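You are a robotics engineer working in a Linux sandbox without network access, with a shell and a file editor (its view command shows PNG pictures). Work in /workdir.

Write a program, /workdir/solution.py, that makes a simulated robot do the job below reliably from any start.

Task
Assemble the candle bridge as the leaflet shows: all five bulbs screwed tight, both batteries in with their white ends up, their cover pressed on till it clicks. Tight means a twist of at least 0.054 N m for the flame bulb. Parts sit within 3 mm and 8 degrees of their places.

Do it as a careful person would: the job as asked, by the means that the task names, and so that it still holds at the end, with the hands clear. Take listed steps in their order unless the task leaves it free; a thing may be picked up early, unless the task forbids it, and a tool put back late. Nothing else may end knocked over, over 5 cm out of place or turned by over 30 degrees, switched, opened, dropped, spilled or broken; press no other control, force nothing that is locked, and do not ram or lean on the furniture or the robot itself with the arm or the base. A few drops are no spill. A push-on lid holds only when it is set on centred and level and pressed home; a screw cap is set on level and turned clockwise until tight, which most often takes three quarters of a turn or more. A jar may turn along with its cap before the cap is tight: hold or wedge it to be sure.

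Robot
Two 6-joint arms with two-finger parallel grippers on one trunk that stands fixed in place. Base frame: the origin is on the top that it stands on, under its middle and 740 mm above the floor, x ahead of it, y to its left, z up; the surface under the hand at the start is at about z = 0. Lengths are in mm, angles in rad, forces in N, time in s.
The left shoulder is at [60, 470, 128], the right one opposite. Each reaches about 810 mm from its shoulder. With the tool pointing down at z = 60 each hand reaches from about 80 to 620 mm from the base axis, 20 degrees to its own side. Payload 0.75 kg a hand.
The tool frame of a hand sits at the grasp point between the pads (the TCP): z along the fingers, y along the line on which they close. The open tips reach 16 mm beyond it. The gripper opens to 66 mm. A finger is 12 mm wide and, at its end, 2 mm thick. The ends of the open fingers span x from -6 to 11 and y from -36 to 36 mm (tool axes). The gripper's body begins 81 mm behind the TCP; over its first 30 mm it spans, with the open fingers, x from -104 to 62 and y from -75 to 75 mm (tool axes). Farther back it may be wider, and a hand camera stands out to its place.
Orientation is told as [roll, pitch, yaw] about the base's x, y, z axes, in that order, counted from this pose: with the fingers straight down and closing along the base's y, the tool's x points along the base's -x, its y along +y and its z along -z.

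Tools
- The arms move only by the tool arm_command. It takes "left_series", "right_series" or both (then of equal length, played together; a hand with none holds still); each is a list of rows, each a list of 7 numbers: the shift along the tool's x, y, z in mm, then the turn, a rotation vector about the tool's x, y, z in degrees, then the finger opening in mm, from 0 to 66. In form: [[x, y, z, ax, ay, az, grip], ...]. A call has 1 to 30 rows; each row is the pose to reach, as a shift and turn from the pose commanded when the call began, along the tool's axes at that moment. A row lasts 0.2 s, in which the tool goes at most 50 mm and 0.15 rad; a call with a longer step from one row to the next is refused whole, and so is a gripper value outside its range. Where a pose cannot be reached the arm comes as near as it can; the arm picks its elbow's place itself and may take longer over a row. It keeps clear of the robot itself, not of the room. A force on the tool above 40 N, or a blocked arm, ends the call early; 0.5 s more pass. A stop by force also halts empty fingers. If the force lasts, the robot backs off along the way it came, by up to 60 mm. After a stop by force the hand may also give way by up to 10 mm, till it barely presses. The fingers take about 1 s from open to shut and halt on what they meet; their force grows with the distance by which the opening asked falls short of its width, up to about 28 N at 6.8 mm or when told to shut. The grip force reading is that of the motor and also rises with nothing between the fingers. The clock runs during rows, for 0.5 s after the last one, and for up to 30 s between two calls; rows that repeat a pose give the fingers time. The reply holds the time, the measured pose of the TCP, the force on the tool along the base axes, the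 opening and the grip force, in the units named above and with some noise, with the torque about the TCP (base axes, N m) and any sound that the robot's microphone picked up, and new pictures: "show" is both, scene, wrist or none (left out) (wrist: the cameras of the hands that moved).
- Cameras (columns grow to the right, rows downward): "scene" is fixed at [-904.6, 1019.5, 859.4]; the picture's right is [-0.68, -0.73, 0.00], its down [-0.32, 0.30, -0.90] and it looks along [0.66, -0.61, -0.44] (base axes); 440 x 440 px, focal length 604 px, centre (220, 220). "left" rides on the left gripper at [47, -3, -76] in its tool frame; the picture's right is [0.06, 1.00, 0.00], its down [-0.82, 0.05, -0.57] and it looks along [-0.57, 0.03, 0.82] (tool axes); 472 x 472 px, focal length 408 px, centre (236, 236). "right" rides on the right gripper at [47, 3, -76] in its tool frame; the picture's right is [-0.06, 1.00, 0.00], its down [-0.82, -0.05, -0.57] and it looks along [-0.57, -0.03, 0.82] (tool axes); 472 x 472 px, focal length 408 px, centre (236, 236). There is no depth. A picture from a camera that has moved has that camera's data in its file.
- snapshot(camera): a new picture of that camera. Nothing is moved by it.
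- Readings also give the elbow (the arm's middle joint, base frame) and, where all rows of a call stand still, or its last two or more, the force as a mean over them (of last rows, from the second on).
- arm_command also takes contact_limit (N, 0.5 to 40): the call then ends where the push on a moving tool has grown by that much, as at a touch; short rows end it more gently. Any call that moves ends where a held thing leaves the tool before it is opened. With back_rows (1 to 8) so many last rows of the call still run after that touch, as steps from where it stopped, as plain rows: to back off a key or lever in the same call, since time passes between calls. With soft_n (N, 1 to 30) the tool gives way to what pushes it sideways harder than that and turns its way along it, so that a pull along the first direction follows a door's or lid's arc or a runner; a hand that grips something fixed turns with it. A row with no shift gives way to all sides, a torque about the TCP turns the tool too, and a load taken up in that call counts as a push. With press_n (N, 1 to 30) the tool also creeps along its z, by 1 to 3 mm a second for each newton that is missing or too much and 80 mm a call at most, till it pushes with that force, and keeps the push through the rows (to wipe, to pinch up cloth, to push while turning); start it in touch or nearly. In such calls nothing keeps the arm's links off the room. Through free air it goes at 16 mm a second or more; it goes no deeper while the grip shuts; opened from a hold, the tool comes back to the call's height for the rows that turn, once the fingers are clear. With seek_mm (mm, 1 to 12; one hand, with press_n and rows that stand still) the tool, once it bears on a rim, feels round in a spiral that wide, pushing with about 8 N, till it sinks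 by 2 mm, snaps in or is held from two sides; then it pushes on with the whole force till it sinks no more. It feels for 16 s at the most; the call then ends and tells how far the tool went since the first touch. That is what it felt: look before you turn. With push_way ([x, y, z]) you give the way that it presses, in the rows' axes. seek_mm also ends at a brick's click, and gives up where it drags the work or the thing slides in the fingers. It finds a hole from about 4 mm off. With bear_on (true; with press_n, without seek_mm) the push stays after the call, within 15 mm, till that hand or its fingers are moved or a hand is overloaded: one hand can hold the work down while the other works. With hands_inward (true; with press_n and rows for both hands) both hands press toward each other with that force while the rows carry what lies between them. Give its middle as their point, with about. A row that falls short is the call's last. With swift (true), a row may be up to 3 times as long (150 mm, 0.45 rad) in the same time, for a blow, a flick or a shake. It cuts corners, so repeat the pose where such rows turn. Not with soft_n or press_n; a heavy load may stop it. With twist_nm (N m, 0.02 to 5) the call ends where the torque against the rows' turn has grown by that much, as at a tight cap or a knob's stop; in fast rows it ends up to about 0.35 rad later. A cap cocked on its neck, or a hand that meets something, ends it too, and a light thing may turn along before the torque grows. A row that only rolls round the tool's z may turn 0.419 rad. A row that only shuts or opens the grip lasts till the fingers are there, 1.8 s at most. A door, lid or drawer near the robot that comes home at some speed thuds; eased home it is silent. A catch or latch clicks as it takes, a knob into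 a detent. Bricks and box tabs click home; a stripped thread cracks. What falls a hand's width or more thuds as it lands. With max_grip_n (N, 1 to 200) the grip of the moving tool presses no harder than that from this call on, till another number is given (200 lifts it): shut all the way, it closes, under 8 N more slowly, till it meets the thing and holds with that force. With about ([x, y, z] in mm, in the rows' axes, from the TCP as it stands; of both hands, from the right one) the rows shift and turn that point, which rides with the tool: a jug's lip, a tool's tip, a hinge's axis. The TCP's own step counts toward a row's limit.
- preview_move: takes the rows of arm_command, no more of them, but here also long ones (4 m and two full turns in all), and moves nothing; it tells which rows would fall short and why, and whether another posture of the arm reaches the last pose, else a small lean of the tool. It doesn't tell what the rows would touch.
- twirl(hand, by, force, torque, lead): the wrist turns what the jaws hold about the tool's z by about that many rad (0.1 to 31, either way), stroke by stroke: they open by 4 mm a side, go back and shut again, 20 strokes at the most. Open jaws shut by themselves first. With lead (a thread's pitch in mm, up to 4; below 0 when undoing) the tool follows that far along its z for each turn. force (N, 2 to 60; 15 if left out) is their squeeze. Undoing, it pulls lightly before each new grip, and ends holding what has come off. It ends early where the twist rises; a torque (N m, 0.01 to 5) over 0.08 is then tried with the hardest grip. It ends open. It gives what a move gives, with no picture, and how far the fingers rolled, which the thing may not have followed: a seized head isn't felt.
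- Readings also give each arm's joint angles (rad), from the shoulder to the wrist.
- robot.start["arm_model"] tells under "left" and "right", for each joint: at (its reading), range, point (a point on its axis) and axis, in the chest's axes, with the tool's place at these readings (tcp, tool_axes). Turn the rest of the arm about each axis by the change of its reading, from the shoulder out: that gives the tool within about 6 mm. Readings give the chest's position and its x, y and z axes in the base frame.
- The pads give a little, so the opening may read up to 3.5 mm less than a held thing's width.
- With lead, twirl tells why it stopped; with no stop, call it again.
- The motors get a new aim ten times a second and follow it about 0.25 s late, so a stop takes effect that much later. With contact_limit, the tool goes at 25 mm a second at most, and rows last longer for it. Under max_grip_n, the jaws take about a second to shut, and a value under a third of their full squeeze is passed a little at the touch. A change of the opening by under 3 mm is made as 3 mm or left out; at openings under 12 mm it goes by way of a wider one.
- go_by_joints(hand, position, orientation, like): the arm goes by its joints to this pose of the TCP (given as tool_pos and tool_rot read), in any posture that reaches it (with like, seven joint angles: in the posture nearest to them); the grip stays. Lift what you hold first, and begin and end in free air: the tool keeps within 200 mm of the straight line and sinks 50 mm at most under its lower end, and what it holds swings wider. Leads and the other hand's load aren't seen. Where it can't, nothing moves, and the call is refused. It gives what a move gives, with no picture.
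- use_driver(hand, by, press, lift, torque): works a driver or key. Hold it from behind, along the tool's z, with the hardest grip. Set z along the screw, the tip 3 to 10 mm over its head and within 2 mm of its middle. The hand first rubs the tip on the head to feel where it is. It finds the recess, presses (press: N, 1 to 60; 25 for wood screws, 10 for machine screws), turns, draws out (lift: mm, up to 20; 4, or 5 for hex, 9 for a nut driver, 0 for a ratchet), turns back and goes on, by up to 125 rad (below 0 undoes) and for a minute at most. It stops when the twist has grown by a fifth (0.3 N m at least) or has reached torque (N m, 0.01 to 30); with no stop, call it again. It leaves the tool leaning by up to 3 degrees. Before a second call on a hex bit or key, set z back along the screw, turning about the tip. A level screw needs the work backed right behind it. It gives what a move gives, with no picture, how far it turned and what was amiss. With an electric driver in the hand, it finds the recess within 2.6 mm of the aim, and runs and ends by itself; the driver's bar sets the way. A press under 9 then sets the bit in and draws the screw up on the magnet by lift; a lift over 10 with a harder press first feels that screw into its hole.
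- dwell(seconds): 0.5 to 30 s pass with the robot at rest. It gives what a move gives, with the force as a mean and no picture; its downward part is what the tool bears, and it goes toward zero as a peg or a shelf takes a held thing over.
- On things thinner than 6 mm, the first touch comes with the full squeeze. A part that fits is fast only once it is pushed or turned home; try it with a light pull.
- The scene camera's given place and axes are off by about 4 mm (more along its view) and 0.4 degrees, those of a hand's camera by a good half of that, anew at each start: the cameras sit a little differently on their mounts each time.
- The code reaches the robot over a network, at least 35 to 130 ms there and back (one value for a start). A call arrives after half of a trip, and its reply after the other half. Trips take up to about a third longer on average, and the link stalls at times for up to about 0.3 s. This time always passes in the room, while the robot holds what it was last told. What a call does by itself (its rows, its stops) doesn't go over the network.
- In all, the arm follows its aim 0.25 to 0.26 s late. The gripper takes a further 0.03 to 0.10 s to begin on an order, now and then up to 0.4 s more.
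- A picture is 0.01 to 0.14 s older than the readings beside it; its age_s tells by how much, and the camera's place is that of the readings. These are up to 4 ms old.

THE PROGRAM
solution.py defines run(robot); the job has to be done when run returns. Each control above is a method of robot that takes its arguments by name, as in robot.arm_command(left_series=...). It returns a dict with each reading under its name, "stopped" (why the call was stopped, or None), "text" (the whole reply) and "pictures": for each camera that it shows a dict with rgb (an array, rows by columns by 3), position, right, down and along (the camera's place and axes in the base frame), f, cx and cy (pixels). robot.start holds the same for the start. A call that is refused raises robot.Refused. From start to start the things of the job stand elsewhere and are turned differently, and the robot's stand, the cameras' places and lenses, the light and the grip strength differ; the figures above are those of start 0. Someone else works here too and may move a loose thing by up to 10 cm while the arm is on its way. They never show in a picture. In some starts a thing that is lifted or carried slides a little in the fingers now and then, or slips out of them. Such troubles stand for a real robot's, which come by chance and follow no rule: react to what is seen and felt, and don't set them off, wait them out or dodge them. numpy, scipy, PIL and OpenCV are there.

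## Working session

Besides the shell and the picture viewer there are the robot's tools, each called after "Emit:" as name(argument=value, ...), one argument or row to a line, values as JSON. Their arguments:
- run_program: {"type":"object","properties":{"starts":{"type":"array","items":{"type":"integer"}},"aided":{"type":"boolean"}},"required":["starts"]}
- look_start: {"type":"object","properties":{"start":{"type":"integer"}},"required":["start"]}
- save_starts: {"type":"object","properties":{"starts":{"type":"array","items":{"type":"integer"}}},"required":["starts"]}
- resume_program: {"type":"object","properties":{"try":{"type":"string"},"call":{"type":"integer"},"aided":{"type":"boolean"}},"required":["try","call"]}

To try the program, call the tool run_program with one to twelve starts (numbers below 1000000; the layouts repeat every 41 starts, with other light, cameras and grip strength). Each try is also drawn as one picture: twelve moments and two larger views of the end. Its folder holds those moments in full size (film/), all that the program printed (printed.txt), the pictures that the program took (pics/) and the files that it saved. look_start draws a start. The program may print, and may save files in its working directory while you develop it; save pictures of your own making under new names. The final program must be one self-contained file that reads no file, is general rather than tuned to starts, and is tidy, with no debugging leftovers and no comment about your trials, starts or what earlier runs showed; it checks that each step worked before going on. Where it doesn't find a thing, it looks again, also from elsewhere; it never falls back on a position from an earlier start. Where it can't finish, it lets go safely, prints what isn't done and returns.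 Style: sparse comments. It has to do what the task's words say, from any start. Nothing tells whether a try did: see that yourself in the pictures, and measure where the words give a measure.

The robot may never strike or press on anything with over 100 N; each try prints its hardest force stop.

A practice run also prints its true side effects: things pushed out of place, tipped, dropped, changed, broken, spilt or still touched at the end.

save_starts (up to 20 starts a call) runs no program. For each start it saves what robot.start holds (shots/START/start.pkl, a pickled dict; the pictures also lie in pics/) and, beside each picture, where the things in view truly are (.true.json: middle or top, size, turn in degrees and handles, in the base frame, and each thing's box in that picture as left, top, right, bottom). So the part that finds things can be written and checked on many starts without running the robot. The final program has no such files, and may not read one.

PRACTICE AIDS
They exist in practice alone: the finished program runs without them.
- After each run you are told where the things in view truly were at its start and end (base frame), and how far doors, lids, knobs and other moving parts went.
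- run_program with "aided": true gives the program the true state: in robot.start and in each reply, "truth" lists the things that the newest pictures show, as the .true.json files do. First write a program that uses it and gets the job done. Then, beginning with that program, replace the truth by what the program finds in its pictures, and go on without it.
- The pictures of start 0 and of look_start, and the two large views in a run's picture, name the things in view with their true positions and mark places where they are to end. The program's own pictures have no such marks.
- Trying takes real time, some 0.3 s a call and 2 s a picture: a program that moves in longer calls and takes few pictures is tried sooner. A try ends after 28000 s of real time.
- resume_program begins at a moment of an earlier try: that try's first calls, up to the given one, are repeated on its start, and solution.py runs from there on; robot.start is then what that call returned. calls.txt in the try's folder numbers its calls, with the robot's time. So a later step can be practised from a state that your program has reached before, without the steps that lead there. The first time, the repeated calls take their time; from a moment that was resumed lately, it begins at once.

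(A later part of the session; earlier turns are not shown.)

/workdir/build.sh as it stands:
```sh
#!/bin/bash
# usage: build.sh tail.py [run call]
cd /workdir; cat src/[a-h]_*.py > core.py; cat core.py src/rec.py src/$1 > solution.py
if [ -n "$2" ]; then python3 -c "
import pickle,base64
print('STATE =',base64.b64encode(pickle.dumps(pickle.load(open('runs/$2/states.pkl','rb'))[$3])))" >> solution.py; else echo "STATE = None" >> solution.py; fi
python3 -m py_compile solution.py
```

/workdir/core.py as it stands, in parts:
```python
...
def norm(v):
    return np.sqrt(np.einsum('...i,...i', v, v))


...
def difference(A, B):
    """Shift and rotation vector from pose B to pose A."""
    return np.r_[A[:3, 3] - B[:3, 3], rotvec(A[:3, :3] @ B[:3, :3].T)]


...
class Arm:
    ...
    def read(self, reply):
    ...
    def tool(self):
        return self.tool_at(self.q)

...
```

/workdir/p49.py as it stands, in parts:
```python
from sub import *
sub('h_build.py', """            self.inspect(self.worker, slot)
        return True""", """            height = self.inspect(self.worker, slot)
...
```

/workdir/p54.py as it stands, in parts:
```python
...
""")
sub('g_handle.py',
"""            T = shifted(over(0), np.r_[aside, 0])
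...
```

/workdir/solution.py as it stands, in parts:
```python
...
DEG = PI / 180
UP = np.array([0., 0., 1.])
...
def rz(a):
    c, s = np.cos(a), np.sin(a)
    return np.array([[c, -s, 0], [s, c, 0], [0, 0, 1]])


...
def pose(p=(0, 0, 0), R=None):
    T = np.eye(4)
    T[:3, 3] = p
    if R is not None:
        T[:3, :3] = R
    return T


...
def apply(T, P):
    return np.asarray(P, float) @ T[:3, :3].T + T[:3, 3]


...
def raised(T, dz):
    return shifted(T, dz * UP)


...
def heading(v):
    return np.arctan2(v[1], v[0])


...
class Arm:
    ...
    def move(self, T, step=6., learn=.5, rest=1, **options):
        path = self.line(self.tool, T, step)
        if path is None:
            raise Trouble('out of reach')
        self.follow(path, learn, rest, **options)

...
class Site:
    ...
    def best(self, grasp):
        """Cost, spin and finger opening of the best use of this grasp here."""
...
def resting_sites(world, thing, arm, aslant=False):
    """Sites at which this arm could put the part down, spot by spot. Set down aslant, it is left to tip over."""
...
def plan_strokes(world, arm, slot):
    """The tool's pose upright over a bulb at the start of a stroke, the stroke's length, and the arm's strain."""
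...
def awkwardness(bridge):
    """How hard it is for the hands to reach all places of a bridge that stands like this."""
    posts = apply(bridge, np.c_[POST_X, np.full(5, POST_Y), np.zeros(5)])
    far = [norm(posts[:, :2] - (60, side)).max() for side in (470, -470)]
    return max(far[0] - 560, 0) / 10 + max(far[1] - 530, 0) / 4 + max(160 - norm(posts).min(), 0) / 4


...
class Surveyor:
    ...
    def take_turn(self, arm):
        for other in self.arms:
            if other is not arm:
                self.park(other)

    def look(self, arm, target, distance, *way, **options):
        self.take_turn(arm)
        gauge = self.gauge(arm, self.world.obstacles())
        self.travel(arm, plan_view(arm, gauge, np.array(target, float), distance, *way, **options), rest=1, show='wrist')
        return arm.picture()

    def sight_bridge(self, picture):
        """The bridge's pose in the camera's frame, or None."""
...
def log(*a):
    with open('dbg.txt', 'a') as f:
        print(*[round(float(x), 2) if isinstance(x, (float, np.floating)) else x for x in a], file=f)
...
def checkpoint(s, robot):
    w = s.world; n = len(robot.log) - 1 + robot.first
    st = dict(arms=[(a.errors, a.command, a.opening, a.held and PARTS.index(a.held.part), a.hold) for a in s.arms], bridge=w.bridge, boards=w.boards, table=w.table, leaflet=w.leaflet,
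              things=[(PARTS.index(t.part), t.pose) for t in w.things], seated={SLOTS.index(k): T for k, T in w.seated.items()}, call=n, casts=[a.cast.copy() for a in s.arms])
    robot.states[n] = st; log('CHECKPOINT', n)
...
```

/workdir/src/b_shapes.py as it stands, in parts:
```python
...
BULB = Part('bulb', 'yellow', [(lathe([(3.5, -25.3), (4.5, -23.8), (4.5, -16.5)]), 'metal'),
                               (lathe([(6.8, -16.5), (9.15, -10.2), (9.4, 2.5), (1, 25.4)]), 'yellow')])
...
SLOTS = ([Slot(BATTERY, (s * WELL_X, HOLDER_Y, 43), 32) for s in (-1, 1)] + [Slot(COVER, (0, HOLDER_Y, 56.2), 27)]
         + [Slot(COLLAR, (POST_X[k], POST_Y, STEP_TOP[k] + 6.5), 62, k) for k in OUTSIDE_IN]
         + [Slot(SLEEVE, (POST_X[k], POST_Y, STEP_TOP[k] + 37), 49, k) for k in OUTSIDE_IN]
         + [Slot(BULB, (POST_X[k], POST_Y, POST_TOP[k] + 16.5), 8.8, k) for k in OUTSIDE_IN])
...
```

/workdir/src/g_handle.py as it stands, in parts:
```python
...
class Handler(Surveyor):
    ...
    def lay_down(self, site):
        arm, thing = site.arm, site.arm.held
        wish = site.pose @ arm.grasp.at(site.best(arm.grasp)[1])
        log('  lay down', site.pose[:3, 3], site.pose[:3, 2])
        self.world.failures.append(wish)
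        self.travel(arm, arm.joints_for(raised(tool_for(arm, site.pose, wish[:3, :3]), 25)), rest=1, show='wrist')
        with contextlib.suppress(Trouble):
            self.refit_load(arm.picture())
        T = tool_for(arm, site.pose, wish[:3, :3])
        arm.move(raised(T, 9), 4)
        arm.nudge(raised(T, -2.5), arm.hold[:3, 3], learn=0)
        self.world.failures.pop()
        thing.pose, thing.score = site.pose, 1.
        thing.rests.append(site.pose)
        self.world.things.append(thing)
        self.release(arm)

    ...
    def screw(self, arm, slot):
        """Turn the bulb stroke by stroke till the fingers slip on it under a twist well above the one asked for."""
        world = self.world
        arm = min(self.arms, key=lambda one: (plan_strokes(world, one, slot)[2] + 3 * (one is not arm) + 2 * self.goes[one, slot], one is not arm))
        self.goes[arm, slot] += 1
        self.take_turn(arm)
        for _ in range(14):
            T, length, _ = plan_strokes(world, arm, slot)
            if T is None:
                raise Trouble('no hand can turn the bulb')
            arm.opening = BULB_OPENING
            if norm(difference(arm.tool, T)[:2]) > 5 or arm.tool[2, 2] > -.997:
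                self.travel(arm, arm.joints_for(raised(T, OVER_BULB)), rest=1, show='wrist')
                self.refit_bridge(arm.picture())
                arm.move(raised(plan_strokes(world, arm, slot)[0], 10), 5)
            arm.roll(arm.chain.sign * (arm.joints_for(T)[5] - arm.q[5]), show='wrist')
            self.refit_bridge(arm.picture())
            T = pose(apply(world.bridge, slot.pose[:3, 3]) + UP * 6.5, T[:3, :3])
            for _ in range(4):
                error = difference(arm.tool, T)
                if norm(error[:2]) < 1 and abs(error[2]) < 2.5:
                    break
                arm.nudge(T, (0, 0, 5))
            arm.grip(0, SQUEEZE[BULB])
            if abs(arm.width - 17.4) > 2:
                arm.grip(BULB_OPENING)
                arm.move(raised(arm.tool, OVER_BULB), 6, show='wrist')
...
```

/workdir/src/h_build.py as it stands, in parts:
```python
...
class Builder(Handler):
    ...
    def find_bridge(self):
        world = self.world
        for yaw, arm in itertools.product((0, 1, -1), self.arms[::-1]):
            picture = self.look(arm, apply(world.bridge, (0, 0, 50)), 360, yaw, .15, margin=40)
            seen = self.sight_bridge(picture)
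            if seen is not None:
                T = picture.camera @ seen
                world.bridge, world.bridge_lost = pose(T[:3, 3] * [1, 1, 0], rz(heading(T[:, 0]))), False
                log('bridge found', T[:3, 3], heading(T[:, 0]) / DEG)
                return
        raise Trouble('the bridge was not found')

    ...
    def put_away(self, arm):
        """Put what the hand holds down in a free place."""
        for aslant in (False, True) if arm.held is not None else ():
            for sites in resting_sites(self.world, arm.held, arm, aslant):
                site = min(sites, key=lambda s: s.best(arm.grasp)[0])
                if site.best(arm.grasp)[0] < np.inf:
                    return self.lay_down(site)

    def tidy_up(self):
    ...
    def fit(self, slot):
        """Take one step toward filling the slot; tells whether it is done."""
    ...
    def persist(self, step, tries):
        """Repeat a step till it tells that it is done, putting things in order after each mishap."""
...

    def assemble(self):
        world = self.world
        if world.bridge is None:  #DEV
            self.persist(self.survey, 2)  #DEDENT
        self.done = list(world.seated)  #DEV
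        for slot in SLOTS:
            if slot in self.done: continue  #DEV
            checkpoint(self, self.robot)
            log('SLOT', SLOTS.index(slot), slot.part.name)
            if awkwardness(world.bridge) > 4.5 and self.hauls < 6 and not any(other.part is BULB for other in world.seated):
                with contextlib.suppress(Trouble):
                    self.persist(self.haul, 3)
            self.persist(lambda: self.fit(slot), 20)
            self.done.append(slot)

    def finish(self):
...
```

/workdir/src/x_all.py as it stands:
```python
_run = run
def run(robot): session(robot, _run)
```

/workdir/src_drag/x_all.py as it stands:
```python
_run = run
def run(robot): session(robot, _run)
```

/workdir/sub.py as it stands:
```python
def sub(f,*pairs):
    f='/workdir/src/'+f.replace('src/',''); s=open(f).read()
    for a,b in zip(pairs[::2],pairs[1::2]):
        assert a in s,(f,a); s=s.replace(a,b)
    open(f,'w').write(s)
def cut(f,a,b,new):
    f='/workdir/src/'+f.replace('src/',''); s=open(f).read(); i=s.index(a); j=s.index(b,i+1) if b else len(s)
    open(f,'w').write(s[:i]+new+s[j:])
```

```bash
cd /workdir && grep -n "^PARTS\|^SLOTS" -A4 src/b_shapes.py | head -20; python3 - <<'E'
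from sub import sub
sub('g_handle.py', """                arm.move(raised(plan_strokes(world, arm, slot)[0], 10), 5)
""", """                arm.move(raised(centred(T), 10), 5)
""", """            T = pose(apply(world.bridge, slot.pose[:3, 3]) + UP * 6.5, T[:3, :3])
""", """            T = centred(T)
""", """        self.goes[arm, slot] += 1
        self.take_turn(arm)
""", """        self.goes[arm, slot] += 1
        self.take_turn(arm)

        def centred(T):
            return pose(apply(world.bridge, slot.pose[:3, 3]) + UP * 6.5, T[:3, :3])

""")
sub('h_build.py', """            picture = self.look(arm, apply(world.bridge, (0, 0, 50)), 360, yaw, .15, margin=40)
            seen = self.sight_bridge(picture)
            if seen is not None:
                T = picture.camera @ seen
                world.bridge, world.bridge_lost = pose(T[:3, 3] * [1, 1, 0], rz(heading(T[:, 0]))), False
                log('bridge found', T[:3, 3], heading(T[:, 0]) / DEG)
                return
""", """            with contextlib.suppress(Trouble):
                picture = self.look(arm, apply(world.bridge, (0, 0, 50)), 360, yaw, .15, margin=40)
                seen = self.sight_bridge(picture)
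                if seen is not None:
                    T = picture.camera @ seen
                    world.bridge, world.bridge_lost = pose(T[:3, 3] * [1, 1, 0], rz(heading(T[:, 0]))), False
                    log('bridge found', T[:3, 3], heading(T[:, 0]) / DEG)
                    return
""", """            for sites in resting_sites(self.world, arm.held, arm, aslant):
                site = min(sites, key=lambda s: s.best(arm.grasp)[0])
                if site.best(arm.grasp)[0] < np.inf:
                    return self.lay_down(site)
""", """            spots = enumerate(resting_sites(self.world, arm.held, arm, aslant))
            costs = {site: site.best(arm.grasp)[0] + 2 * rank for rank, sites in spots for site in sites}
            if min(costs.values(), default=np.inf) < np.inf:
                return self.lay_down(min(costs, key=costs.get))
""", """    def assemble(self):
        world = self.world
        if world.bridge is None:  #DEV
            self.persist(self.survey, 2)  #DEDENT
        self.done = list(world.seated)  #DEV
        for slot in SLOTS:
            if slot in self.done: continue  #DEV
            checkpoint(self, self.robot)
            log('SLOT', SLOTS.index(slot), slot.part.name)
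            if awkwardness(world.bridge) > 4.5 and self.hauls < 6 and not any(other.part is BULB for other in world.seated):
                with contextlib.suppress(Trouble):
                    self.persist(self.haul, 3)
            self.persist(lambda: self.fit(slot), 20)
            self.done.append(slot)
""", """    def complete(self, slot):
        world = self.world
        checkpoint(self, self.robot)
        log('SLOT', SLOTS.index(slot), slot.part.name)
        if awkwardness(world.bridge) > 4.5 and self.hauls < 6 and not any(other.part is BULB for other in world.seated):
            with contextlib.suppress(Trouble):
                self.persist(self.haul, 3)
        self.persist(lambda: self.fit(slot), 12)
        self.done.append(slot)

    def assemble(self):
        \"\"\"Do the leaflet's steps in order. A slot that gives trouble gets a second turn at the end of its step.\"\"\"
        if self.world.bridge is None:  #DEV
            self.persist(self.survey, 2)  #DEDENT
        self.done = list(self.world.seated)  #DEV
        for _, slots in itertools.groupby(SLOTS, lambda slot: slot.part):
            slots = list(slots)
            for slot in slots:
                if slot in self.done: continue  #DEV
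                with contextlib.suppress(Trouble):
                    self.complete(slot)
            for slot in slots:
                if slot not in self.done:
                    self.complete(slot)
""")
E
./build.sh x_all.py; python3 -c "import solution"; sed -n '/def screw/,/def height_of/p' solution.py | head -32
```

```text
59:PARTS = BATTERY, COVER, COLLAR, SLEEVE, BULB  #DEV
60-
61-POST_X, POST_Y, HOLDER_Y, WELL_X, PLATE_TOP = 56. * np.arange(-2, 3), 30., -36., 13.5, 16.
62-STEP_TOP = 66. - 18 * abs(np.arange(-2, 3))
63-POST_TOP = STEP_TOP + 62
--
85:SLOTS = ([Slot(BATTERY, (s * WELL_X, HOLDER_Y, 43), 32) for s in (-1, 1)] + [Slot(COVER, (0, HOLDER_Y, 56.2), 27)]
86-         + [Slot(COLLAR, (POST_X[k], POST_Y, STEP_TOP[k] + 6.5), 62, k) for k in OUTSIDE_IN]
87-         + [Slot(SLEEVE, (POST_X[k], POST_Y, STEP_TOP[k] + 37), 49, k) for k in OUTSIDE_IN]
88-         + [Slot(BULB, (POST_X[k], POST_Y, POST_TOP[k] + 16.5), 8.8, k) for k in OUTSIDE_IN])
89-
    def screw(self, arm, slot):
        """Turn the bulb stroke by stroke till the fingers slip on it under a twist well above the one asked for."""
        world = self.world
        arm = min(self.arms, key=lambda one: (plan_strokes(world, one, slot)[2] + 3 * (one is not arm) + 2 * self.goes[one, slot], one is not arm))
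        self.goes[arm, slot] += 1
        self.take_turn(arm)

        def centred(T):
            return pose(apply(world.bridge, slot.pose[:3, 3]) + UP * 6.5, T[:3, :3])

        for _ in range(14):
            T, length, _ = plan_strokes(world, arm, slot)
            if T is None:
                raise Trouble('no hand can turn the bulb')
            arm.opening = BULB_OPENING
            if norm(difference(arm.tool, T)[:2]) > 5 or arm.tool[2, 2] > -.997:
                self.travel(arm, arm.joints_for(raised(T, OVER_BULB)), rest=1, show='wrist')
                self.refit_bridge(arm.picture())
                arm.move(raised(centred(T), 10), 5)
            arm.roll(arm.chain.sign * (arm.joints_for(T)[5] - arm.q[5]), show='wrist')
            self.refit_bridge(arm.picture())
            T = centred(T)
            for _ in range(4):
                error = difference(arm.tool, T)
                if norm(error[:2]) < 1 and abs(error[2]) < 2.5:
                    break
                arm.nudge(T, (0, 0, 5))
            arm.grip(0, SQUEEZE[BULB])
            if abs(arm.width - 17.4) > 2:
                arm.grip(BULB_OPENING)
                arm.move(raised(arm.tool, OVER_BULB), 6, show='wrist')
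                self.inspect(arm, slot)
```

```bash
cd /workdir && python3 - <<'E'
from sub import sub
sub('g_handle.py', """            if norm(difference(arm.tool, T)[:2]) > 5 or arm.tool[2, 2] > -.997:
""", """            if norm(difference(arm.tool, T)[:2]) > 5 or arm.tool[2, 3] > T[2, 3] + 16 or arm.tool[2, 2] > -.997:
""")
E
./build.sh x_all.py; python3 -c "import solution"
```

```text
(no output)
```

Emit:
run_program(
  starts=[627,616,620,624,628,632,636,640,644,648],
)

```text
start 627: the program ran to its end; ended at 1444 s after 724 calls; force stops 0; side effects: none; picture: runs/056_start627/film.png
truly, at the start (base frame, mm): candle bridge middle [241.0, 32.0, 64.0], turned 126.0 degrees; candle collar middle [245.0, 265.0, 15.0], turned -90.0 degrees; candle sleeve middle [351.0, 183.0, 11.0], turned -180.0 degrees; candle collar middle [165.0, 362.0, 11.0], turned -32.0 degrees; candle sleeve middle [514.0, 281.0, 11.0], turned -91.0 degrees; candle collar middle [174.0, 245.0, 13.0], turned 57.0 degrees; candle sleeve middle [387.0, 396.0, 32.0], turned -136.0 degrees; candle collar middle [344.0, 479.0, 15.0], turned 23.0 degrees; candle sleeve middle [414.0, 295.0, 32.0], turned -75.0 degrees; candle sleeve middle [323.0, 256.0, 32.0], turned -73.0 degrees; battery middle [298.0, -397.0, 25.0], turned 90.0 degrees; battery middle [313.0, -267.0, 33.0], turned -110.0 degrees; flame bulb middle [190.0, -268.0, 34.0], turned 153.0 degrees; flame bulb middle [194.0, -158.0, 34.0], turned -149.0 degrees; flame bulb middle [219.0, -315.0, 34.0], turned 118.0 degrees; flame bulb middle [357.0, -239.0, 34.0], turned 155.0 degrees
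truly, at the end (base frame, mm): candle bridge middle [227.0, -48.0, 64.0], turned -166.0 degrees; candle collar middle [125.0, -105.0, 37.0], turned 56.0 degrees; candle sleeve middle [180.0, -92.0, 85.0], turned 107.0 degrees; candle collar middle [234.0, -77.0, 73.0], turned 149.0 degrees; candle sleeve middle [234.0, -78.0, 103.0], turned -110.0 degrees; candle collar middle [180.0, -91.0, 55.0], turned -112.0 degrees; candle sleeve middle [125.0, -104.0, 67.0], turned 12.0 degrees; candle collar middle [343.0, -50.0, 37.0], turned 68.0 degrees; candle sleeve middle [288.0, -64.0, 85.0], turned -114.0 degrees; candle collar middle [288.0, -64.0, 55.0], turned 123.0 degrees; candle sleeve middle [342.0, -50.0, 67.0], turned 113.0 degrees; flame bulb middle [288.0, -64.0, 127.0], turned 99.0 degrees; flame bulb middle [343.0, -50.0, 109.0], turned 92.0 degrees; flame bulb middle [179.0, -91.0, 127.0], turned 128.0 degrees; flame bulb middle [125.0, -105.0, 109.0], turned 55.0 degrees; flame bulb middle [234.0, -78.0, 145.0], turned 96.0 degrees
Setback: the bulb is not in its place.
Setback: no bulb can be taken.
The candle bridge is assembled.

start 616: the program ran to its end; ended at 1237 s after 657 calls; force stops 0; side effects: none; picture: runs/056_start616/film.png
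truly, at the start (base frame, mm): candle bridge middle [236.0, -32.0, 64.0], turned -169.0 degrees; candle collar middle [131.0, 213.0, 15.0], turned -112.0 degrees; candle sleeve middle [408.0, 229.0, 32.0], turned 107.0 degrees; candle collar middle [142.0, 291.0, 15.0], turned -69.0 degrees; candle sleeve middle [280.0, 471.0, 11.0], turned 179.0 degrees; candle collar middle [187.0, 399.0, 15.0], turned -54.0 degrees; candle sleeve middle [318.0, 337.0, 32.0], turned 115.0 degrees; candle collar middle [323.0, 226.0, 15.0], turned -153.0 degrees; candle sleeve middle [268.0, 279.0, 32.0], turned -121.0 degrees; candle collar middle [436.0, 369.0, 13.0], turned 153.0 degrees; candle sleeve middle [413.0, 272.0, 32.0], turned -102.0 degrees; battery middle [386.0, -232.0, 33.0], turned 59.0 degrees; battery middle [440.0, -386.0, 25.0], turned -87.0 degrees; flame bulb middle [190.0, -425.0, 34.0], turned -57.0 degrees; flame bulb middle [117.0, -297.0, 26.0], turned 41.0 degrees; flame bulb middle [113.0, -214.0, 26.0], turned -148.0 degrees
truly, at the end (base frame, mm): candle bridge middle [235.0, -37.0, 64.0], turned -168.0 degrees; candle collar middle [351.0, -42.0, 37.0], turned 39.0 degrees; candle sleeve middle [296.0, -55.0, 85.0], turned 74.0 degrees; candle collar middle [187.0, -78.0, 55.0], turned 167.0 degrees; candle sleeve middle [242.0, -67.0, 103.0], turned 49.0 degrees; candle collar middle [241.0, -66.0, 73.0], turned 67.0 degrees; candle sleeve middle [187.0, -79.0, 85.0], turned -79.0 degrees; candle collar middle [296.0, -54.0, 55.0], turned 57.0 degrees; candle sleeve middle [351.0, -43.0, 67.0], turned 46.0 degrees; candle collar middle [132.0, -91.0, 37.0], turned 91.0 degrees; candle sleeve middle [132.0, -91.0, 67.0], turned -112.0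 degrees; flame bulb middle [242.0, -67.0, 145.0], turned 77.0 degrees; flame bulb middle [187.0, -79.0, 127.0], turned 9.0 degrees; flame bulb middle [132.0, -91.0, 109.0], turned 53.0 degrees; flame bulb middle [351.0, -43.0, 109.0], turned 3.0 degrees; flame bulb middle [296.0, -55.0, 127.0], turned -142.0 degrees
The candle bridge is assembled.

start 620: the program ran to its end; ended at 1322 s after 693 calls; force stops 0; side effects: none; picture: runs/056_start620/film.png
truly, at the start (base frame, mm): candle bridge middle [317.0, -45.0, 64.0], turned -88.0 degrees; candle collar middle [240.0, 196.0, 15.0], turned 84.0 degrees; candle sleeve middle [425.0, 412.0, 11.0], turned -179.0 degrees; candle collar middle [146.0, 185.0, 7.0], turned 53.0 degrees; candle sleeve middle [327.0, 143.0, 32.0], turned 73.0 degrees; candle collar middle [184.0, 279.0, 15.0], turned -121.0 degrees; candle sleeve middle [444.0, 198.0, 32.0], turned -160.0 degrees; candle sleeve middle [299.0, 375.0, 32.0], turned -19.0 degrees; candle collar middle [347.0, 206.0, 15.0], turned -26.0 degrees; candle sleeve middle [284.0, 264.0, 32.0], turned -25.0 degrees; battery middle [407.0, -272.0, 33.0], turned -95.0 degrees; battery middle [443.0, -307.0, 33.0], turned -36.0 degrees; flame bulb middle [181.0, -221.0, 26.0], turned -175.0 degrees; flame bulb middle [211.0, -449.0, 34.0], turned -43.0 degrees; flame bulb middle [347.0, -277.0, 34.0], turned -61.0 degrees; flame bulb middle [306.0, -442.0, 34.0], turned 144.0 degrees
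truly, at the end (base frame, mm): candle bridge middle [239.0, -25.0, 64.0], turned -164.0 degrees; candle collar middle [194.0, -69.0, 55.0], turned -61.0 degrees; candle sleeve middle [247.0, -54.0, 103.0], turned 35.0 degrees; candle collar middle [301.0, -39.0, 55.0], turned 139.0 degrees; candle sleeve middle [140.0, -84.0, 67.0], turned 45.0 degrees; candle collar middle [247.0, -54.0, 73.0], turned 88.0 degrees; candle sleeve middle [355.0, -24.0, 67.0], turned 165.0 degrees; candle collar middle [140.0, -84.0, 37.0], turned -8.0 degrees; candle sleeve middle [193.0, -69.0, 85.0], turned 129.0 degrees; candle collar middle [355.0, -24.0, 37.0], turned 10.0 degrees; candle sleeve middle [301.0, -39.0, 85.0], turned 72.0 degrees; flame bulb middle [139.0, -84.0, 109.0], turned 28.0 degrees; flame bulb middle [193.0, -69.0, 127.0], turned -6.0 degrees; flame bulb middle [247.0, -54.0, 145.0], turned -6.0 degrees; flame bulb middle [301.0, -38.0, 127.0], turned 165.0 degrees; battery cover middle [229.0, 10.0, 56.0], turned 16.0 degrees
Setback: the collar was missed.
The candle bridge is assembled.

start 624: the program ran to its end; ended at 1247 s after 641 calls; force stops 0; side effects: none; picture: runs/056_start624/film.png
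truly, at the start (base frame, mm): candle bridge middle [221.0, -69.0, 64.0], turned -170.0 degrees; candle sleeve middle [392.0, 365.0, 32.0], turned 160.0 degrees; candle sleeve middle [377.0, 277.0, 32.0], turned 119.0 degrees; candle collar middle [136.0, 127.0, 15.0], turned 99.0 degrees; candle sleeve middle [339.0, 370.0, 32.0], turned -87.0 degrees; candle collar middle [441.0, 204.0, 11.0], turned -162.0 degrees; candle sleeve middle [294.0, 277.0, 32.0], turned 52.0 degrees; battery middle [307.0, -372.0, 33.0], turned -56.0 degrees; battery middle [308.0, -463.0, 33.0], turned 12.0 degrees; flame bulb middle [154.0, -327.0, 34.0], turned 11.0 degrees; flame bulb middle [112.0, -266.0, 26.0], turned -5.0 degrees; flame bulb middle [395.0, -365.0, 34.0], turned -172.0 degrees; flame bulb middle [244.0, -389.0, 34.0], turned -92.0 degrees; battery cover middle [231.0, -476.0, 22.0], turned 58.0 degrees; bridge leaflet middle [530.0, -55.0, 133.0], turned -90.0 degrees; parts board middle [280.0, -360.0, 12.0], turned -90.0 degrees
truly, at the end (base frame, mm): candle bridge middle [238.0, -31.0, 64.0], turned -163.0 degrees; candle collar middle [193.0, -76.0, 55.0], turned 118.0 degrees; candle sleeve middle [300.0, -44.0, 85.0], turned -102.0 degrees; candle collar middle [354.0, -28.0, 37.0], turned -87.0 degrees; candle sleeve middle [140.0, -93.0, 67.0], turned 21.0 degrees; candle collar middle [139.0, -92.0, 37.0], turned 46.0 degrees; candle sleeve middle [246.0, -61.0, 103.0], turned 85.0 degrees; candle collar middle [300.0, -44.0, 55.0], turned -60.0 degrees; candle sleeve middle [354.0, -28.0, 67.0], turned -43.0 degrees; candle collar middle [247.0, -60.0, 73.0], turned 158.0 degrees; candle sleeve middle [193.0, -76.0, 85.0], turned -121.0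 degrees; flame bulb middle [139.0, -92.0, 109.0], turned 29.0 degrees; flame bulb middle [193.0, -76.0, 127.0], turned -37.0 degrees; flame bulb middle [354.0, -28.0, 109.0], turned -158.0 degrees; flame bulb middle [300.0, -44.0, 127.0], turned -48.0 degrees; battery cover middle [227.0, 3.0, 56.0], turned 16.0 degrees
The candle bridge is assembled.

start 628: the program ran to its end; ended at 1304 s after 648 calls; force stops 0; side effects: none; picture: runs/056_start628/film.png
truly, at the start (base frame, mm): candle bridge middle [369.0, -20.0, 64.0], turned -86.0 degrees; candle collar middle [160.0, 202.0, 7.0], turned -78.0 degrees; candle sleeve middle [317.0, 184.0, 32.0], turned 52.0 degrees; candle collar middle [282.0, 412.0, 15.0], turned 58.0 degrees; candle sleeve middle [323.0, 314.0, 32.0], turned 89.0 degrees; candle collar middle [141.0, 314.0, 7.0], turned 14.0 degrees; candle sleeve middle [432.0, 461.0, 11.0], turned 0.0 degrees; candle collar middle [538.0, 313.0, 12.0], turned 89.0 degrees; candle sleeve middle [503.0, 180.0, 32.0], turned -98.0 degrees; candle collar middle [398.0, 267.0, 15.0], turned 116.0 degrees; candle sleeve middle [409.0, 378.0, 32.0], turned -94.0 degrees; battery middle [562.0, -386.0, 7.0], turned 90.0 degrees; battery middle [483.0, -325.0, 33.0], turned 72.0 degrees; flame bulb middle [214.0, -238.0, 26.0], turned 176.0 degrees; flame bulb middle [217.0, -358.0, 26.0], turned -21.0 degrees; flame bulb middle [404.0, -260.0, 34.0], turned -15.0 degrees
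truly, at the end (base frame, mm): candle bridge middle [236.0, -32.0, 64.0], turned -163.0 degrees; candle collar middle [352.0, -28.0, 37.0], turned 59.0 degrees; candle sleeve middle [139.0, -94.0, 67.0], turned 15.0 degrees; candle collar middle [191.0, -77.0, 55.0], turned -141.0 degrees; candle sleeve middle [299.0, -45.0, 85.0], turned -78.0 degrees; candle collar middle [245.0, -61.0, 73.0], turned 174.0 degrees; candle sleeve middle [246.0, -61.0, 103.0], turned -141.0 degrees; candle collar middle [299.0, -45.0, 55.0], turned 61.0 degrees; candle sleeve middle [352.0, -28.0, 67.0], turned -148.0 degrees; candle collar middle [138.0, -94.0, 37.0], turned 104.0 degrees; candle sleeve middle [192.0, -77.0, 85.0], turned -23.0 degrees; flame bulb middle [192.0, -77.0, 127.0], turned 38.0 degrees; flame bulb middle [299.0, -44.0, 127.0], turned 155.0 degrees; flame bulb middle [245.0, -61.0, 145.0], turned -15.0 degrees; flame bulb middle [138.0, -94.0, 109.0], turned -89.0 degrees; flame bulb middle [352.0, -28.0, 109.0], turned 159.0 degrees
Setback: the battery is not where it was.
Setback: the battery is not where it was.
The candle bridge is assembled.

start 632: the program ran to its end; ended at 1270 s after 662 calls; force stops 0; side effects: none; picture: runs/056_start632/film.png
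truly, at the start (base frame, mm): candle bridge middle [269.0, -12.0, 64.0], turned -86.0 degrees; candle collar middle [178.0, 190.0, 15.0], turned -39.0 degrees; candle sleeve middle [353.0, 144.0, 11.0], turned 1.0 degrees; candle collar middle [182.0, 260.0, 15.0], turned 29.0 degrees; candle sleeve middle [357.0, 268.0, 32.0], turned -119.0 degrees; candle collar middle [206.0, 398.0, 15.0], turned -142.0 degrees; candle sleeve middle [416.0, 203.0, 32.0], turned 129.0 degrees; candle collar middle [452.0, 314.0, 15.0], turned -108.0 degrees; candle sleeve middle [301.0, 334.0, 32.0], turned 112.0 degrees; candle collar middle [274.0, 198.0, 15.0], turned -50.0 degrees; candle sleeve middle [314.0, 459.0, 11.0], turned 0.0 degrees; battery middle [339.0, -450.0, 25.0], turned -125.0 degrees; battery middle [454.0, -379.0, 33.0], turned -102.0 degrees; flame bulb middle [151.0, -283.0, 26.0], turned -91.0 degrees; flame bulb middle [249.0, -396.0, 34.0], turned 89.0 degrees; flame bulb middle [403.0, -337.0, 17.0], turned -1.0 degrees
truly, at the end (base frame, mm): candle bridge middle [233.0, -31.0, 64.0], turned -166.0 degrees; candle collar middle [294.0, -46.0, 55.0], turned 100.0 degrees; candle sleeve middle [186.0, -74.0, 85.0], turned -139.0 degrees; candle collar middle [186.0, -74.0, 55.0], turned -114.0 degrees; candle sleeve middle [132.0, -88.0, 67.0], turned 150.0 degrees; candle collar middle [240.0, -60.0, 73.0], turned -12.0 degrees; candle collar middle [132.0, -88.0, 37.0], turned -47.0 degrees; candle sleeve middle [294.0, -46.0, 85.0], turned -119.0 degrees; candle collar middle [348.0, -32.0, 37.0], turned 101.0 degrees; candle sleeve middle [240.0, -60.0, 103.0], turned -146.0 degrees; flame bulb middle [240.0, -60.0, 145.0], turned -25.0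 degrees; flame bulb middle [132.0, -88.0, 109.0], turned -78.0 degrees; flame bulb middle [186.0, -74.0, 127.0], turned -35.0 degrees; battery cover middle [224.0, 4.0, 56.0], turned -166.0 degrees; parts board middle [314.0, 302.0, 12.0], turned -89.0 degrees; parts board middle [330.0, -310.0, 12.0], turned -90.0 degrees
The candle bridge is assembled.

start 636: the program ran to its end; ended at 1358 s after 680 calls; force stops 0; side effects: none; picture: runs/056_start636/film.png
truly, at the start (base frame, mm): candle bridge middle [218.0, -10.0, 64.0], turned -165.0 degrees; candle collar middle [165.0, 196.0, 15.0], turned 158.0 degrees; candle collar middle [69.0, 226.0, 7.0], turned -139.0 degrees; candle sleeve middle [282.0, 464.0, 11.0], turned 179.0 degrees; candle collar middle [169.0, 340.0, 15.0], turned -134.0 degrees; candle sleeve middle [335.0, 174.0, 32.0], turned 179.0 degrees; candle collar middle [418.0, 295.0, 15.0], turned 138.0 degrees; candle sleeve middle [321.0, 345.0, 32.0], turned -135.0 degrees; candle collar middle [261.0, 242.0, 15.0], turned 180.0 degrees; candle sleeve middle [409.0, 418.0, 32.0], turned 138.0 degrees; battery middle [275.0, -321.0, 33.0], turned -117.0 degrees; battery middle [240.0, -407.0, 33.0], turned -72.0 degrees; flame bulb middle [160.0, -244.0, 34.0], turned -54.0 degrees; flame bulb middle [112.0, -348.0, 26.0], turned 126.0 degrees; flame bulb middle [327.0, -294.0, 34.0], turned -36.0 degrees; flame bulb middle [391.0, -423.0, 34.0], turned 8.0 degrees
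truly, at the end (base frame, mm): candle bridge middle [269.0, -12.0, 64.0], turned 177.0 degrees; candle collar middle [379.0, -47.0, 37.0], turned -168.0 degrees; candle sleeve middle [211.0, -39.0, 85.0], turned -163.0 degrees; candle collar middle [323.0, -44.0, 55.0], turned 84.0 degrees; candle sleeve middle [267.0, -41.0, 103.0], turned 6.0 degrees; candle collar middle [211.0, -38.0, 55.0], turned 92.0 degrees; candle sleeve middle [156.0, -36.0, 67.0], turned 169.0 degrees; candle collar middle [155.0, -36.0, 37.0], turned 146.0 degrees; candle sleeve middle [323.0, -44.0, 85.0], turned -73.0 degrees; candle collar middle [267.0, -41.0, 73.0], turned -4.0 degrees; candle sleeve middle [379.0, -47.0, 67.0], turned -105.0 degrees; flame bulb middle [211.0, -39.0, 127.0], turned -5.0 degrees; flame bulb middle [379.0, -47.0, 109.0], turned 173.0 degrees; flame bulb middle [267.0, -42.0, 145.0], turned -164.0 degrees; flame bulb middle [323.0, -44.0, 127.0], turned -65.0 degrees; flame bulb middle [155.0, -36.0, 109.0], turned -61.0 degrees
Setback: the collar is not where it was.
Setback: the collar is not where it was.
Setback: no collar can be taken.
The candle bridge is assembled.

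start 640: the program ran to its end; ended at 1228 s after 644 calls; force stops 0; side effects: none; picture: runs/056_start640/film.png
truly, at the start (base frame, mm): candle bridge middle [351.0, -58.0, 64.0], turned 169.0 degrees; candle collar middle [233.0, 337.0, 15.0], turned 87.0 degrees; candle sleeve middle [308.0, 258.0, 32.0], turned 121.0 degrees; candle collar middle [144.0, 210.0, 7.0], turned -125.0 degrees; candle sleeve middle [504.0, 327.0, 32.0], turned 31.0 degrees; candle collar middle [232.0, 392.0, 15.0], turned 169.0 degrees; candle sleeve middle [423.0, 291.0, 32.0], turned 136.0 degrees; candle sleeve middle [524.0, 418.0, 32.0], turned -148.0 degrees; candle collar middle [380.0, 210.0, 15.0], turned -56.0 degrees; candle sleeve middle [516.0, 246.0, 32.0], turned -56.0 degrees; battery middle [320.0, -274.0, 33.0], turned -169.0 degrees; battery middle [320.0, -377.0, 33.0], turned 68.0 degrees; flame bulb middle [265.0, -245.0, 34.0], turned 120.0 degrees; flame bulb middle [281.0, -383.0, 34.0], turned -96.0 degrees; flame bulb middle [168.0, -344.0, 9.0], turned 89.0 degrees; flame bulb middle [491.0, -240.0, 34.0], turned 171.0 degrees
truly, at the end (base frame, mm): candle bridge middle [246.0, -31.0, 64.0], turned -165.0 degrees; candle collar middle [199.0, -75.0, 55.0], turned -71.0 degrees; candle sleeve middle [253.0, -60.0, 103.0], turned -62.0 degrees; candle collar middle [361.0, -33.0, 37.0], turned 1.0 degrees; candle sleeve middle [361.0, -32.0, 67.0], turned -27.0 degrees; candle collar middle [253.0, -61.0, 73.0], turned -50.0 degrees; candle sleeve middle [199.0, -75.0, 85.0], turned 87.0 degrees; candle collar middle [307.0, -47.0, 55.0], turned 82.0 degrees; candle sleeve middle [307.0, -46.0, 85.0], turned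 155.0 degrees; flame bulb middle [308.0, -46.0, 127.0], turned 111.0 degrees; flame bulb middle [199.0, -75.0, 127.0], turned -129.0 degrees; flame bulb middle [253.0, -60.0, 145.0], turned 177.0 degrees; flame bulb middle [145.0, -89.0, 109.0], turned 9.0 degrees; flame bulb middle [362.0, -32.0, 109.0], turned 12.0 degrees; battery cover middle [237.0, 3.0, 56.0], turned 15.0 degrees; parts board middle [371.0, -320.0, 12.0], turned -87.0 degrees
The candle bridge is assembled.

start 644: the program ran to its end; ended at 1243 s after 645 calls; force stops 0; side effects: none; picture: runs/056_start644/film.png
truly, at the start (base frame, mm): candle bridge middle [265.0, -65.0, 64.0], turned -9.0 degrees; candle collar middle [144.0, 265.0, 11.0], turned -120.0 degrees; candle sleeve middle [276.0, 368.0, 32.0], turned 109.0 degrees; candle collar middle [194.0, 196.0, 15.0], turned -84.0 degrees; candle sleeve middle [278.0, 145.0, 32.0], turned 159.0 degrees; candle collar middle [199.0, 349.0, 15.0], turned -63.0 degrees; candle sleeve middle [397.0, 310.0, 32.0], turned -30.0 degrees; candle collar middle [452.0, 242.0, 15.0], turned -106.0 degrees; candle sleeve middle [337.0, 236.0, 32.0], turned 58.0 degrees; candle collar middle [282.0, 225.0, 15.0], turned 159.0 degrees; candle sleeve middle [409.0, 373.0, 32.0], turned -65.0 degrees; battery middle [313.0, -491.0, 33.0], turned -99.0 degrees; battery middle [296.0, -228.0, 25.0], turned 29.0 degrees; flame bulb middle [210.0, -464.0, 17.0], turned -76.0 degrees; flame bulb middle [338.0, -324.0, 34.0], turned -142.0 degrees; flame bulb middle [479.0, -382.0, 26.0], turned -36.0 degrees
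truly, at the end (base frame, mm): candle bridge middle [255.0, -88.0, 64.0], turned 14.0 degrees; candle collar middle [302.0, -46.0, 55.0], turned 144.0 degrees; candle sleeve middle [248.0, -59.0, 103.0], turned -82.0 degrees; candle collar middle [356.0, -32.0, 37.0], turned 55.0 degrees; candle sleeve middle [139.0, -85.0, 67.0], turned 125.0 degrees; candle collar middle [248.0, -59.0, 73.0], turned 105.0 degrees; candle sleeve middle [302.0, -45.0, 85.0], turned -128.0 degrees; candle collar middle [139.0, -86.0, 37.0], turned -64.0 degrees; candle sleeve middle [356.0, -32.0, 67.0], turned 157.0 degrees; candle collar middle [194.0, -72.0, 55.0], turned 67.0 degrees; flame bulb middle [248.0, -59.0, 145.0], turned 164.0 degrees; flame bulb middle [302.0, -46.0, 127.0], turned -135.0 degrees; flame bulb middle [356.0, -33.0, 109.0], turned 69.0 degrees; flame bulb middle [139.0, -85.0, 109.0], turned -126.0 degrees; battery cover middle [263.0, -123.0, 56.0], turned 13.0 degrees; parts board middle [323.0, -394.0, 12.0], turned -89.0 degrees
Setback: the collar is not where it was.
The candle bridge is assembled.

start 648: the program ran to its end; ended at 1232 s after 634 calls; force stops 0; side effects: none; picture: runs/056_start648/film.png
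truly, at the start (base frame, mm): candle bridge middle [299.0, -8.0, 64.0], turned 137.0 degrees; candle collar middle [288.0, 218.0, 15.0], turned -90.0 degrees; candle sleeve middle [409.0, 266.0, 32.0], turned 113.0 degrees; candle collar middle [228.0, 303.0, 15.0], turned 10.0 degrees; candle sleeve middle [344.0, 231.0, 32.0], turned 57.0 degrees; candle collar middle [211.0, 393.0, 11.0], turned 145.0 degrees; candle sleeve middle [340.0, 382.0, 32.0], turned 28.0 degrees; candle collar middle [507.0, 381.0, 15.0], turned 80.0 degrees; candle sleeve middle [428.0, 428.0, 32.0], turned -10.0 degrees; candle collar middle [517.0, 254.0, 15.0], turned 117.0 degrees; candle sleeve middle [433.0, 144.0, 11.0], turned 178.0 degrees; battery middle [509.0, -331.0, 33.0], turned 89.0 degrees; battery middle [488.0, -415.0, 33.0], turned -80.0 degrees; flame bulb middle [216.0, -383.0, 26.0], turned -33.0 degrees; flame bulb middle [262.0, -269.0, 34.0], turned -63.0 degrees; flame bulb middle [250.0, -345.0, 34.0], turned 146.0 degrees
truly, at the end (base frame, mm): candle bridge middle [234.0, -32.0, 64.0], turned -167.0 degrees; candle collar middle [350.0, -37.0, 37.0], turned 91.0 degrees; candle sleeve middle [296.0, -49.0, 85.0], turned 80.0 degrees; candle collar middle [186.0, -73.0, 55.0], turned -134.0 degrees; candle sleeve middle [350.0, -36.0, 67.0], turned -44.0 degrees; candle collar middle [241.0, -61.0, 73.0], turned -88.0 degrees; candle sleeve middle [186.0, -73.0, 85.0], turned -178.0 degrees; candle collar middle [131.0, -86.0, 37.0], turned 55.0 degrees; candle sleeve middle [131.0, -85.0, 67.0], turned -107.0 degrees; candle collar middle [296.0, -48.0, 55.0], turned -152.0 degrees; candle sleeve middle [241.0, -60.0, 103.0], turned -84.0 degrees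; flame bulb middle [241.0, -61.0, 145.0], turned -27.0 degrees; flame bulb middle [295.0, -49.0, 127.0], turned -31.0 degrees; flame bulb middle [186.0, -73.0, 127.0], turned 154.0 degrees; flame bulb middle [350.0, -37.0, 109.0], turned -125.0 degrees; flame bulb middle [131.0, -85.0, 109.0], turned 157.0 degrees
The candle bridge is assembled.
```

```bash
cd /workdir && grep -n "TROUBLE\|HEARD\|SLOT 1[3-7]" runs/056_start627/dbg.txt | cut -c1-150; n=$(grep -n "not in its place" runs/056_start627/dbg.txt | head -1 | cut -d: -f1); sed -n "$((n-52)),$((n+28))p" runs/056_start627/dbg.txt | cut -c1-170
```

```text
84:HEARD snap
320:SLOT 13 bulb
342:SLOT 14 bulb
374:TROUBLE the bulb is not in its place inspect
414:SLOT 15 bulb
436:SLOT 16 bulb
459:SLOT 17 bulb
462:TROUBLE no bulb can be taken choose
    at [-0.1   0.1   0.15  0.2   0.03  0.25] [-1.  -0.3  6.4]
    grip 17.5 19.2
    load 0.65 74 [-0.24 -0.    0.62  0.31  0.14  0.07]
    bridge 0.78 499 [ 0.34 -0.07 -0.36 -0.04  0.08 -0.08]
    load 0.79 73 [-0.44  0.01  0.55 -0.25  0.21 -0.01]
    bridge 0.77 532 [ 0.24  0.3   0.11 -0.01  0.04 -0.  ]
    seat gap 11.0
    down 10 [-1.58 -1.22 -0.98 -0.25  0.11  0.12]
    down 5 [ 1.28  0.66  1.56  0.1  -0.62  0.12]
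    down -4.5 [ 0.02  0.49  0.78  0.01 -0.26 -0.13] [ 7.9 10.9 14.8]
    load 0.80 72 [ 0.46  0.01 -0.54 -0.01 -0.21  0.02]
    bridge 0.61 781 [ 0.54  0.07  0.24 -0.05 -0.14  0.6 ]
    stroke [0.09 0.35 2.08] [-0.35  0.9   0.45] [ 0.05  0.05  0.   -0.04] 5.4 17.7
    bridge 0.59 757 [-0.15  0.57  0.22  0.06  0.19 -0.12]
    stroke [0.21 0.64 0.69] [-0.4   1.04 -0.86] [ 0.07 -0.04  0.02  0.01] 5.4 17.7
    bridge 0.57 761 [-0.21 -0.15 -0.26  0.05  0.    0.05]
    stroke [ 0.14 -0.07  1.15] [-0.28 -0.87  0.13] [-0.03 -0.07 -0.02  0.01  0.06  0.07  0.1   0.18  0.19] 2.25 17.7
    bridge 0.58 557 [-0.38 -0.23 -0.19  0.23  0.03 -0.16]
    seen bulb 0.71 82 4607 0.80 [-0.24  0.32  0.93 -0.06 -0.16  0.03]
CHECKPOINT 399
SLOT 14 bulb
  pick bulb left [415.52 -65.04  10.42] up -0.01 lean 38 cost 14.73 score 0.66 64 [-0.01  0.48 -0.41  1.03 -0.05 -0.59]
    at [-0.87  0.82 -1.18 -0.05  0.16  0.47] [-11.4  13.4   5. ]
    grip 17.5 19.0
    load 0.75 47 [-0.73  0.23  1.44 -0.08  3.93 -0.04]
    bridge 0.83 212 [ 0.03  0.36 -0.36 -0.27  0.06  0.11]
    load 0.76 47 [ 0.21  0.02 -0.58  0.07  0.75  0.05]
    bridge 0.83 187 [ 0.05  0.25  0.22  0.04 -0.02 -0.  ]
    seat gap 9.84
    down 10 [ 0.33  0.9  -0.78  0.27 -0.04 -0.13]
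    down 5 [-0.82 -0.75  1.48  0.5   0.1  -0.13]
    down -4.5 [ 1.87 -1.33  4.03 -0.18 -0.07 -0.03] [-0.5 -3.3  6.6]
    down -8 [ 0.53 -4.36  6.32 -1.2   0.35  0.02] [ 3.7 -9.9 10.5]
    load 0.68 48 [ 0.22  0.09  0.32 -0.07 -0.96 -0.08]
NOTE route 7.03 [40.0, 10.0, 40.0, 11.5]
    bridge 0.54 694 [-0.42 -0.5  -0.76  0.3   0.08  0.17]
      peek peek_05_bridge.png
    bridge 0.56 658 [ 0.44 -0.4  -0.14 -0.01  0.06 -0.32]
    bridge 0.54 702 [-0.38  0.54  0.4   0.07 -0.03  0.34]
      peek peek_06_bridge.png
    seen bulb 0.16 50 4738 0.09 [ 0.07  0.09  6.24 -0.06 -0.03 -0.  ]
NOTE not seen seated None
NOTE route 5.91 [9.1, 21.2, 9.7, 40.0]
    bridge 0.68 443 [ 0.4  -0.51 -0.45 -0.28 -0.13 -0.35]
    seen bulb 0.07 35 2247 0.04 [-0.03  0.   -0.47 -0.01 -0.02 -0.  ]
NOTE not seen seated None
    bridge 0.57 734 [ 0.34 -0.26  0.71 -0.02  0.01 -0.14]
    seen bulb 0.09 39 2441 0.04 [-0.11 -0.16  2.11  0.09 -0.07 -0.  ]
NOTE not seen seated None
    bridge 0.61 700 [-0.45 -0.12 -0.41 -0.05  0.04  0.19]
    seen bulb 0.27 34 2225 0.05 [-0.04  0.04 -0.87  0.   -0.09  0.  ]
NOTE not seen seated None
TROUBLE the bulb is not in its place inspect
lead bulb [ 122.86 -100.82  108.17]
    bridge 0.73 264 [-0.16  0.71  0.27 -0.    0.01  0.05]
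    seen bulb 0.00 0 32 0.21 [0. 0. 0. 0. 0. 0.]
NOTE not seen seated None
    bridge 0.77 444 [ 0.53 -0.44 -0.17  0.   -0.04 -0.12]
    seen bulb 0.00 0 164 0.01 [0. 0. 0. 0. 0. 0.]
NOTE not seen seated None
    bridge 0.62 724 [ 0.37 -0.43  0.2   0.02 -0.   -0.27]
    seen bulb 0.00 0 179 0.00 [0. 0. 0. 0. 0. 0.]
NOTE not seen seated None
    bridge 0.67 738 [-0.85  0.39 -0.26 -0.01  0.09  0.37]
    seen bulb 0.17 45 860 0.00 [ 0.04  0.08 10.1   0.01  0.09 -0.01]
NOTE not seen seated None
  pick bulb right [ 356.01 -235.27   34.45] up 1.00 lean 0 cost 2.24 score 0.85 65 [ 0.13  0.07  0.48  0.09 -0.03 15.28]
    at [ 0.85  0.53  0.59  0.21 -0.12 -0.29] [2.6 2.2 5. ]
    grip 17.5 19.6
    load 0.83 73 [-0.2   0.02  0.46 -0.04 -0.41 -0.01]
    bridge 0.58 694 [-0.56  1.11 -0.06  0.49  0.08  0.22]
    load 0.86 73 [-0.04  0.01  0.22 -0.02  0.46 -0.02]
    bridge 0.57 572 [ 0.44  0.01  0.36  0.16  0.06 -0.04]
    seat gap 10.52
    down 10 [ 0.33 -1.22 -1.36 -0.39 -0.34  0.09]
    down 5 [ 0.62  0.18  0.91  0.   -0.4   0.07]
    down -4.5 [-0.21  0.26  0.6   0.16 -0.35 -0.16] [ 1.3  6.4 15.9]
    load 0.76 76 [ 0.27  0.   -0.5  -0.17  1.17 -0.03]
    bridge 0.56 656 [-0.11 -0.97  0.11 -0.52 -0.25  0.19]
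    stroke [-0.14 -0.75 -0.78] [-0.02  0.2  -1.21] [ 0.05 -0.07] 2.8 17.7
    bridge 0.57 670 [-0.27  1.2  -1.    0.03 -0.03  0.17]
```

```bash
cd /workdir && cat > t71.py <<'E'
import glob,re,numpy as np
rows=[]
for f in sorted(glob.glob('runs/0[3-9]*_start*/dbg.txt')):
    L=open(f).read().split('\n'); part=None
    for i,l in enumerate(L):
        m=re.match(r'  pick (\w+) (\w+) .* lean (-?\d+) cost ([\d.]+)',l)
        if m: part,side,lean,cost=m[1],m[2],int(m[3]),float(m[4])
        m=re.match(r'    down (-[\d.]+) \[(.*?)\] \[(.*?)\]',l)
        if m and part=='bulb' and lean and not L[i+1].startswith('    down'):
            e=np.array(m[2].split(),float); d=-float(m[1])-e[2]
            out='?'
            for k in L[i+1:i+30]:
                if 'STALLED' in k: out='stall';break
                if 'stroke' in k: out='ok';break
                if 'TROUBLE' in k: out='BAD '+k[8:40];break
            rows.append((f[5:17],side,lean,cost,round(d,1),round(float(np.hypot(*e[:2])),1),out))
ok=[r for r in rows if r[-1]!='stall']
print(len(rows),len(ok))
for r in ok:
    if r[-1]!='ok' or r[4]<2.2 or r[5]>2: print(r)
print('ok depth',np.percentile([r[4] for r in ok],[0,10,25,50,75,100]),'lat',np.percentile([r[5] for r in ok],[50,75,90,100]))
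st=[r for r in rows if r[-1]=='stall']
print('stall depth',sorted(r[4] for r in st))
import collections
print(collections.Counter((r[1],r[2],r[-1][:3]) for r in rows))
E
python3 t71.py | sed 's/np.float64//g'
```

```text
150 107
('032_start27/', 'right', 38, 9.43, (2.1), 0.9, 'ok')
('035_start64/', 'right', 38, 13.66, (2.1), 0.4, 'ok')
('039_start128', 'right', 52, 10.01, (1.6), 0.6, 'ok')
('043_start302', 'right', 52, 10.59, (2.1), 0.3, 'ok')
('044_start349', 'right', 52, 11.99, (1.0), 0.5, 'ok')
('048_start451', 'right', 52, 10.44, (1.8), 0.8, 'ok')
('049_start463', 'left', 38, 14.81, (3.7), 0.7, 'BAD the bulb is not in its place ins')
('049_start472', 'right', 52, 11.98, (1.8), 0.5, 'ok')
('051_start533', 'right', 52, 10.26, (2.1), 0.7, 'ok')
('051_start533', 'right', 45, 13.18, (1.8), 0.7, 'ok')
('051_start538', 'right', 52, 10.1, (1.6), 0.9, 'ok')
('054_start550', 'right', 52, 10.05, (2.0), 0.7, 'ok')
('056_start627', 'left', 38, 14.73, (1.7), 4.4, 'BAD the bulb is not in its place ins')
ok depth [1.   2.1  3.05 3.7  4.1  5.5 ] lat [0.5 0.7 1.1 4.4]
stall depth [(-3.8), (-3.7), (-3.4), (-3.3), (-3.1), (-3.1), (-3.0), (-2.9), (-2.9), (-2.9), (-2.8), (-2.7), (-2.6), (-2.5), (-2.5), (-2.4), (-2.3), (-2.3), (-2.2), (-2.0), (-1.8), (-1.6), (-1.6), (-1.5), (-1.2), (-0.9), (-0.7), (0.6), (0.6), (0.7), (0.8), (0.8), (0.8), (0.9), (0.9), (1.0), (1.2), (1.2), (1.2), (1.3), (1.5), (3.1), (3.8)]
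Counter({('right', 52, 'ok'): 40, ('right', 38, 'ok'): 25, ('right', -45, 'ok'): 22, ('right', 38, 'sta'): 22, ('right', 52, 'sta'): 20, ('right', 30, 'ok'): 9, ('right', 45, 'ok'): 6, ('left', 52, 'ok'): 2, ('left', 38, 'BAD'): 2, ('right', -45, 'sta'): 1, ('right', -52, 'ok'): 1})
```

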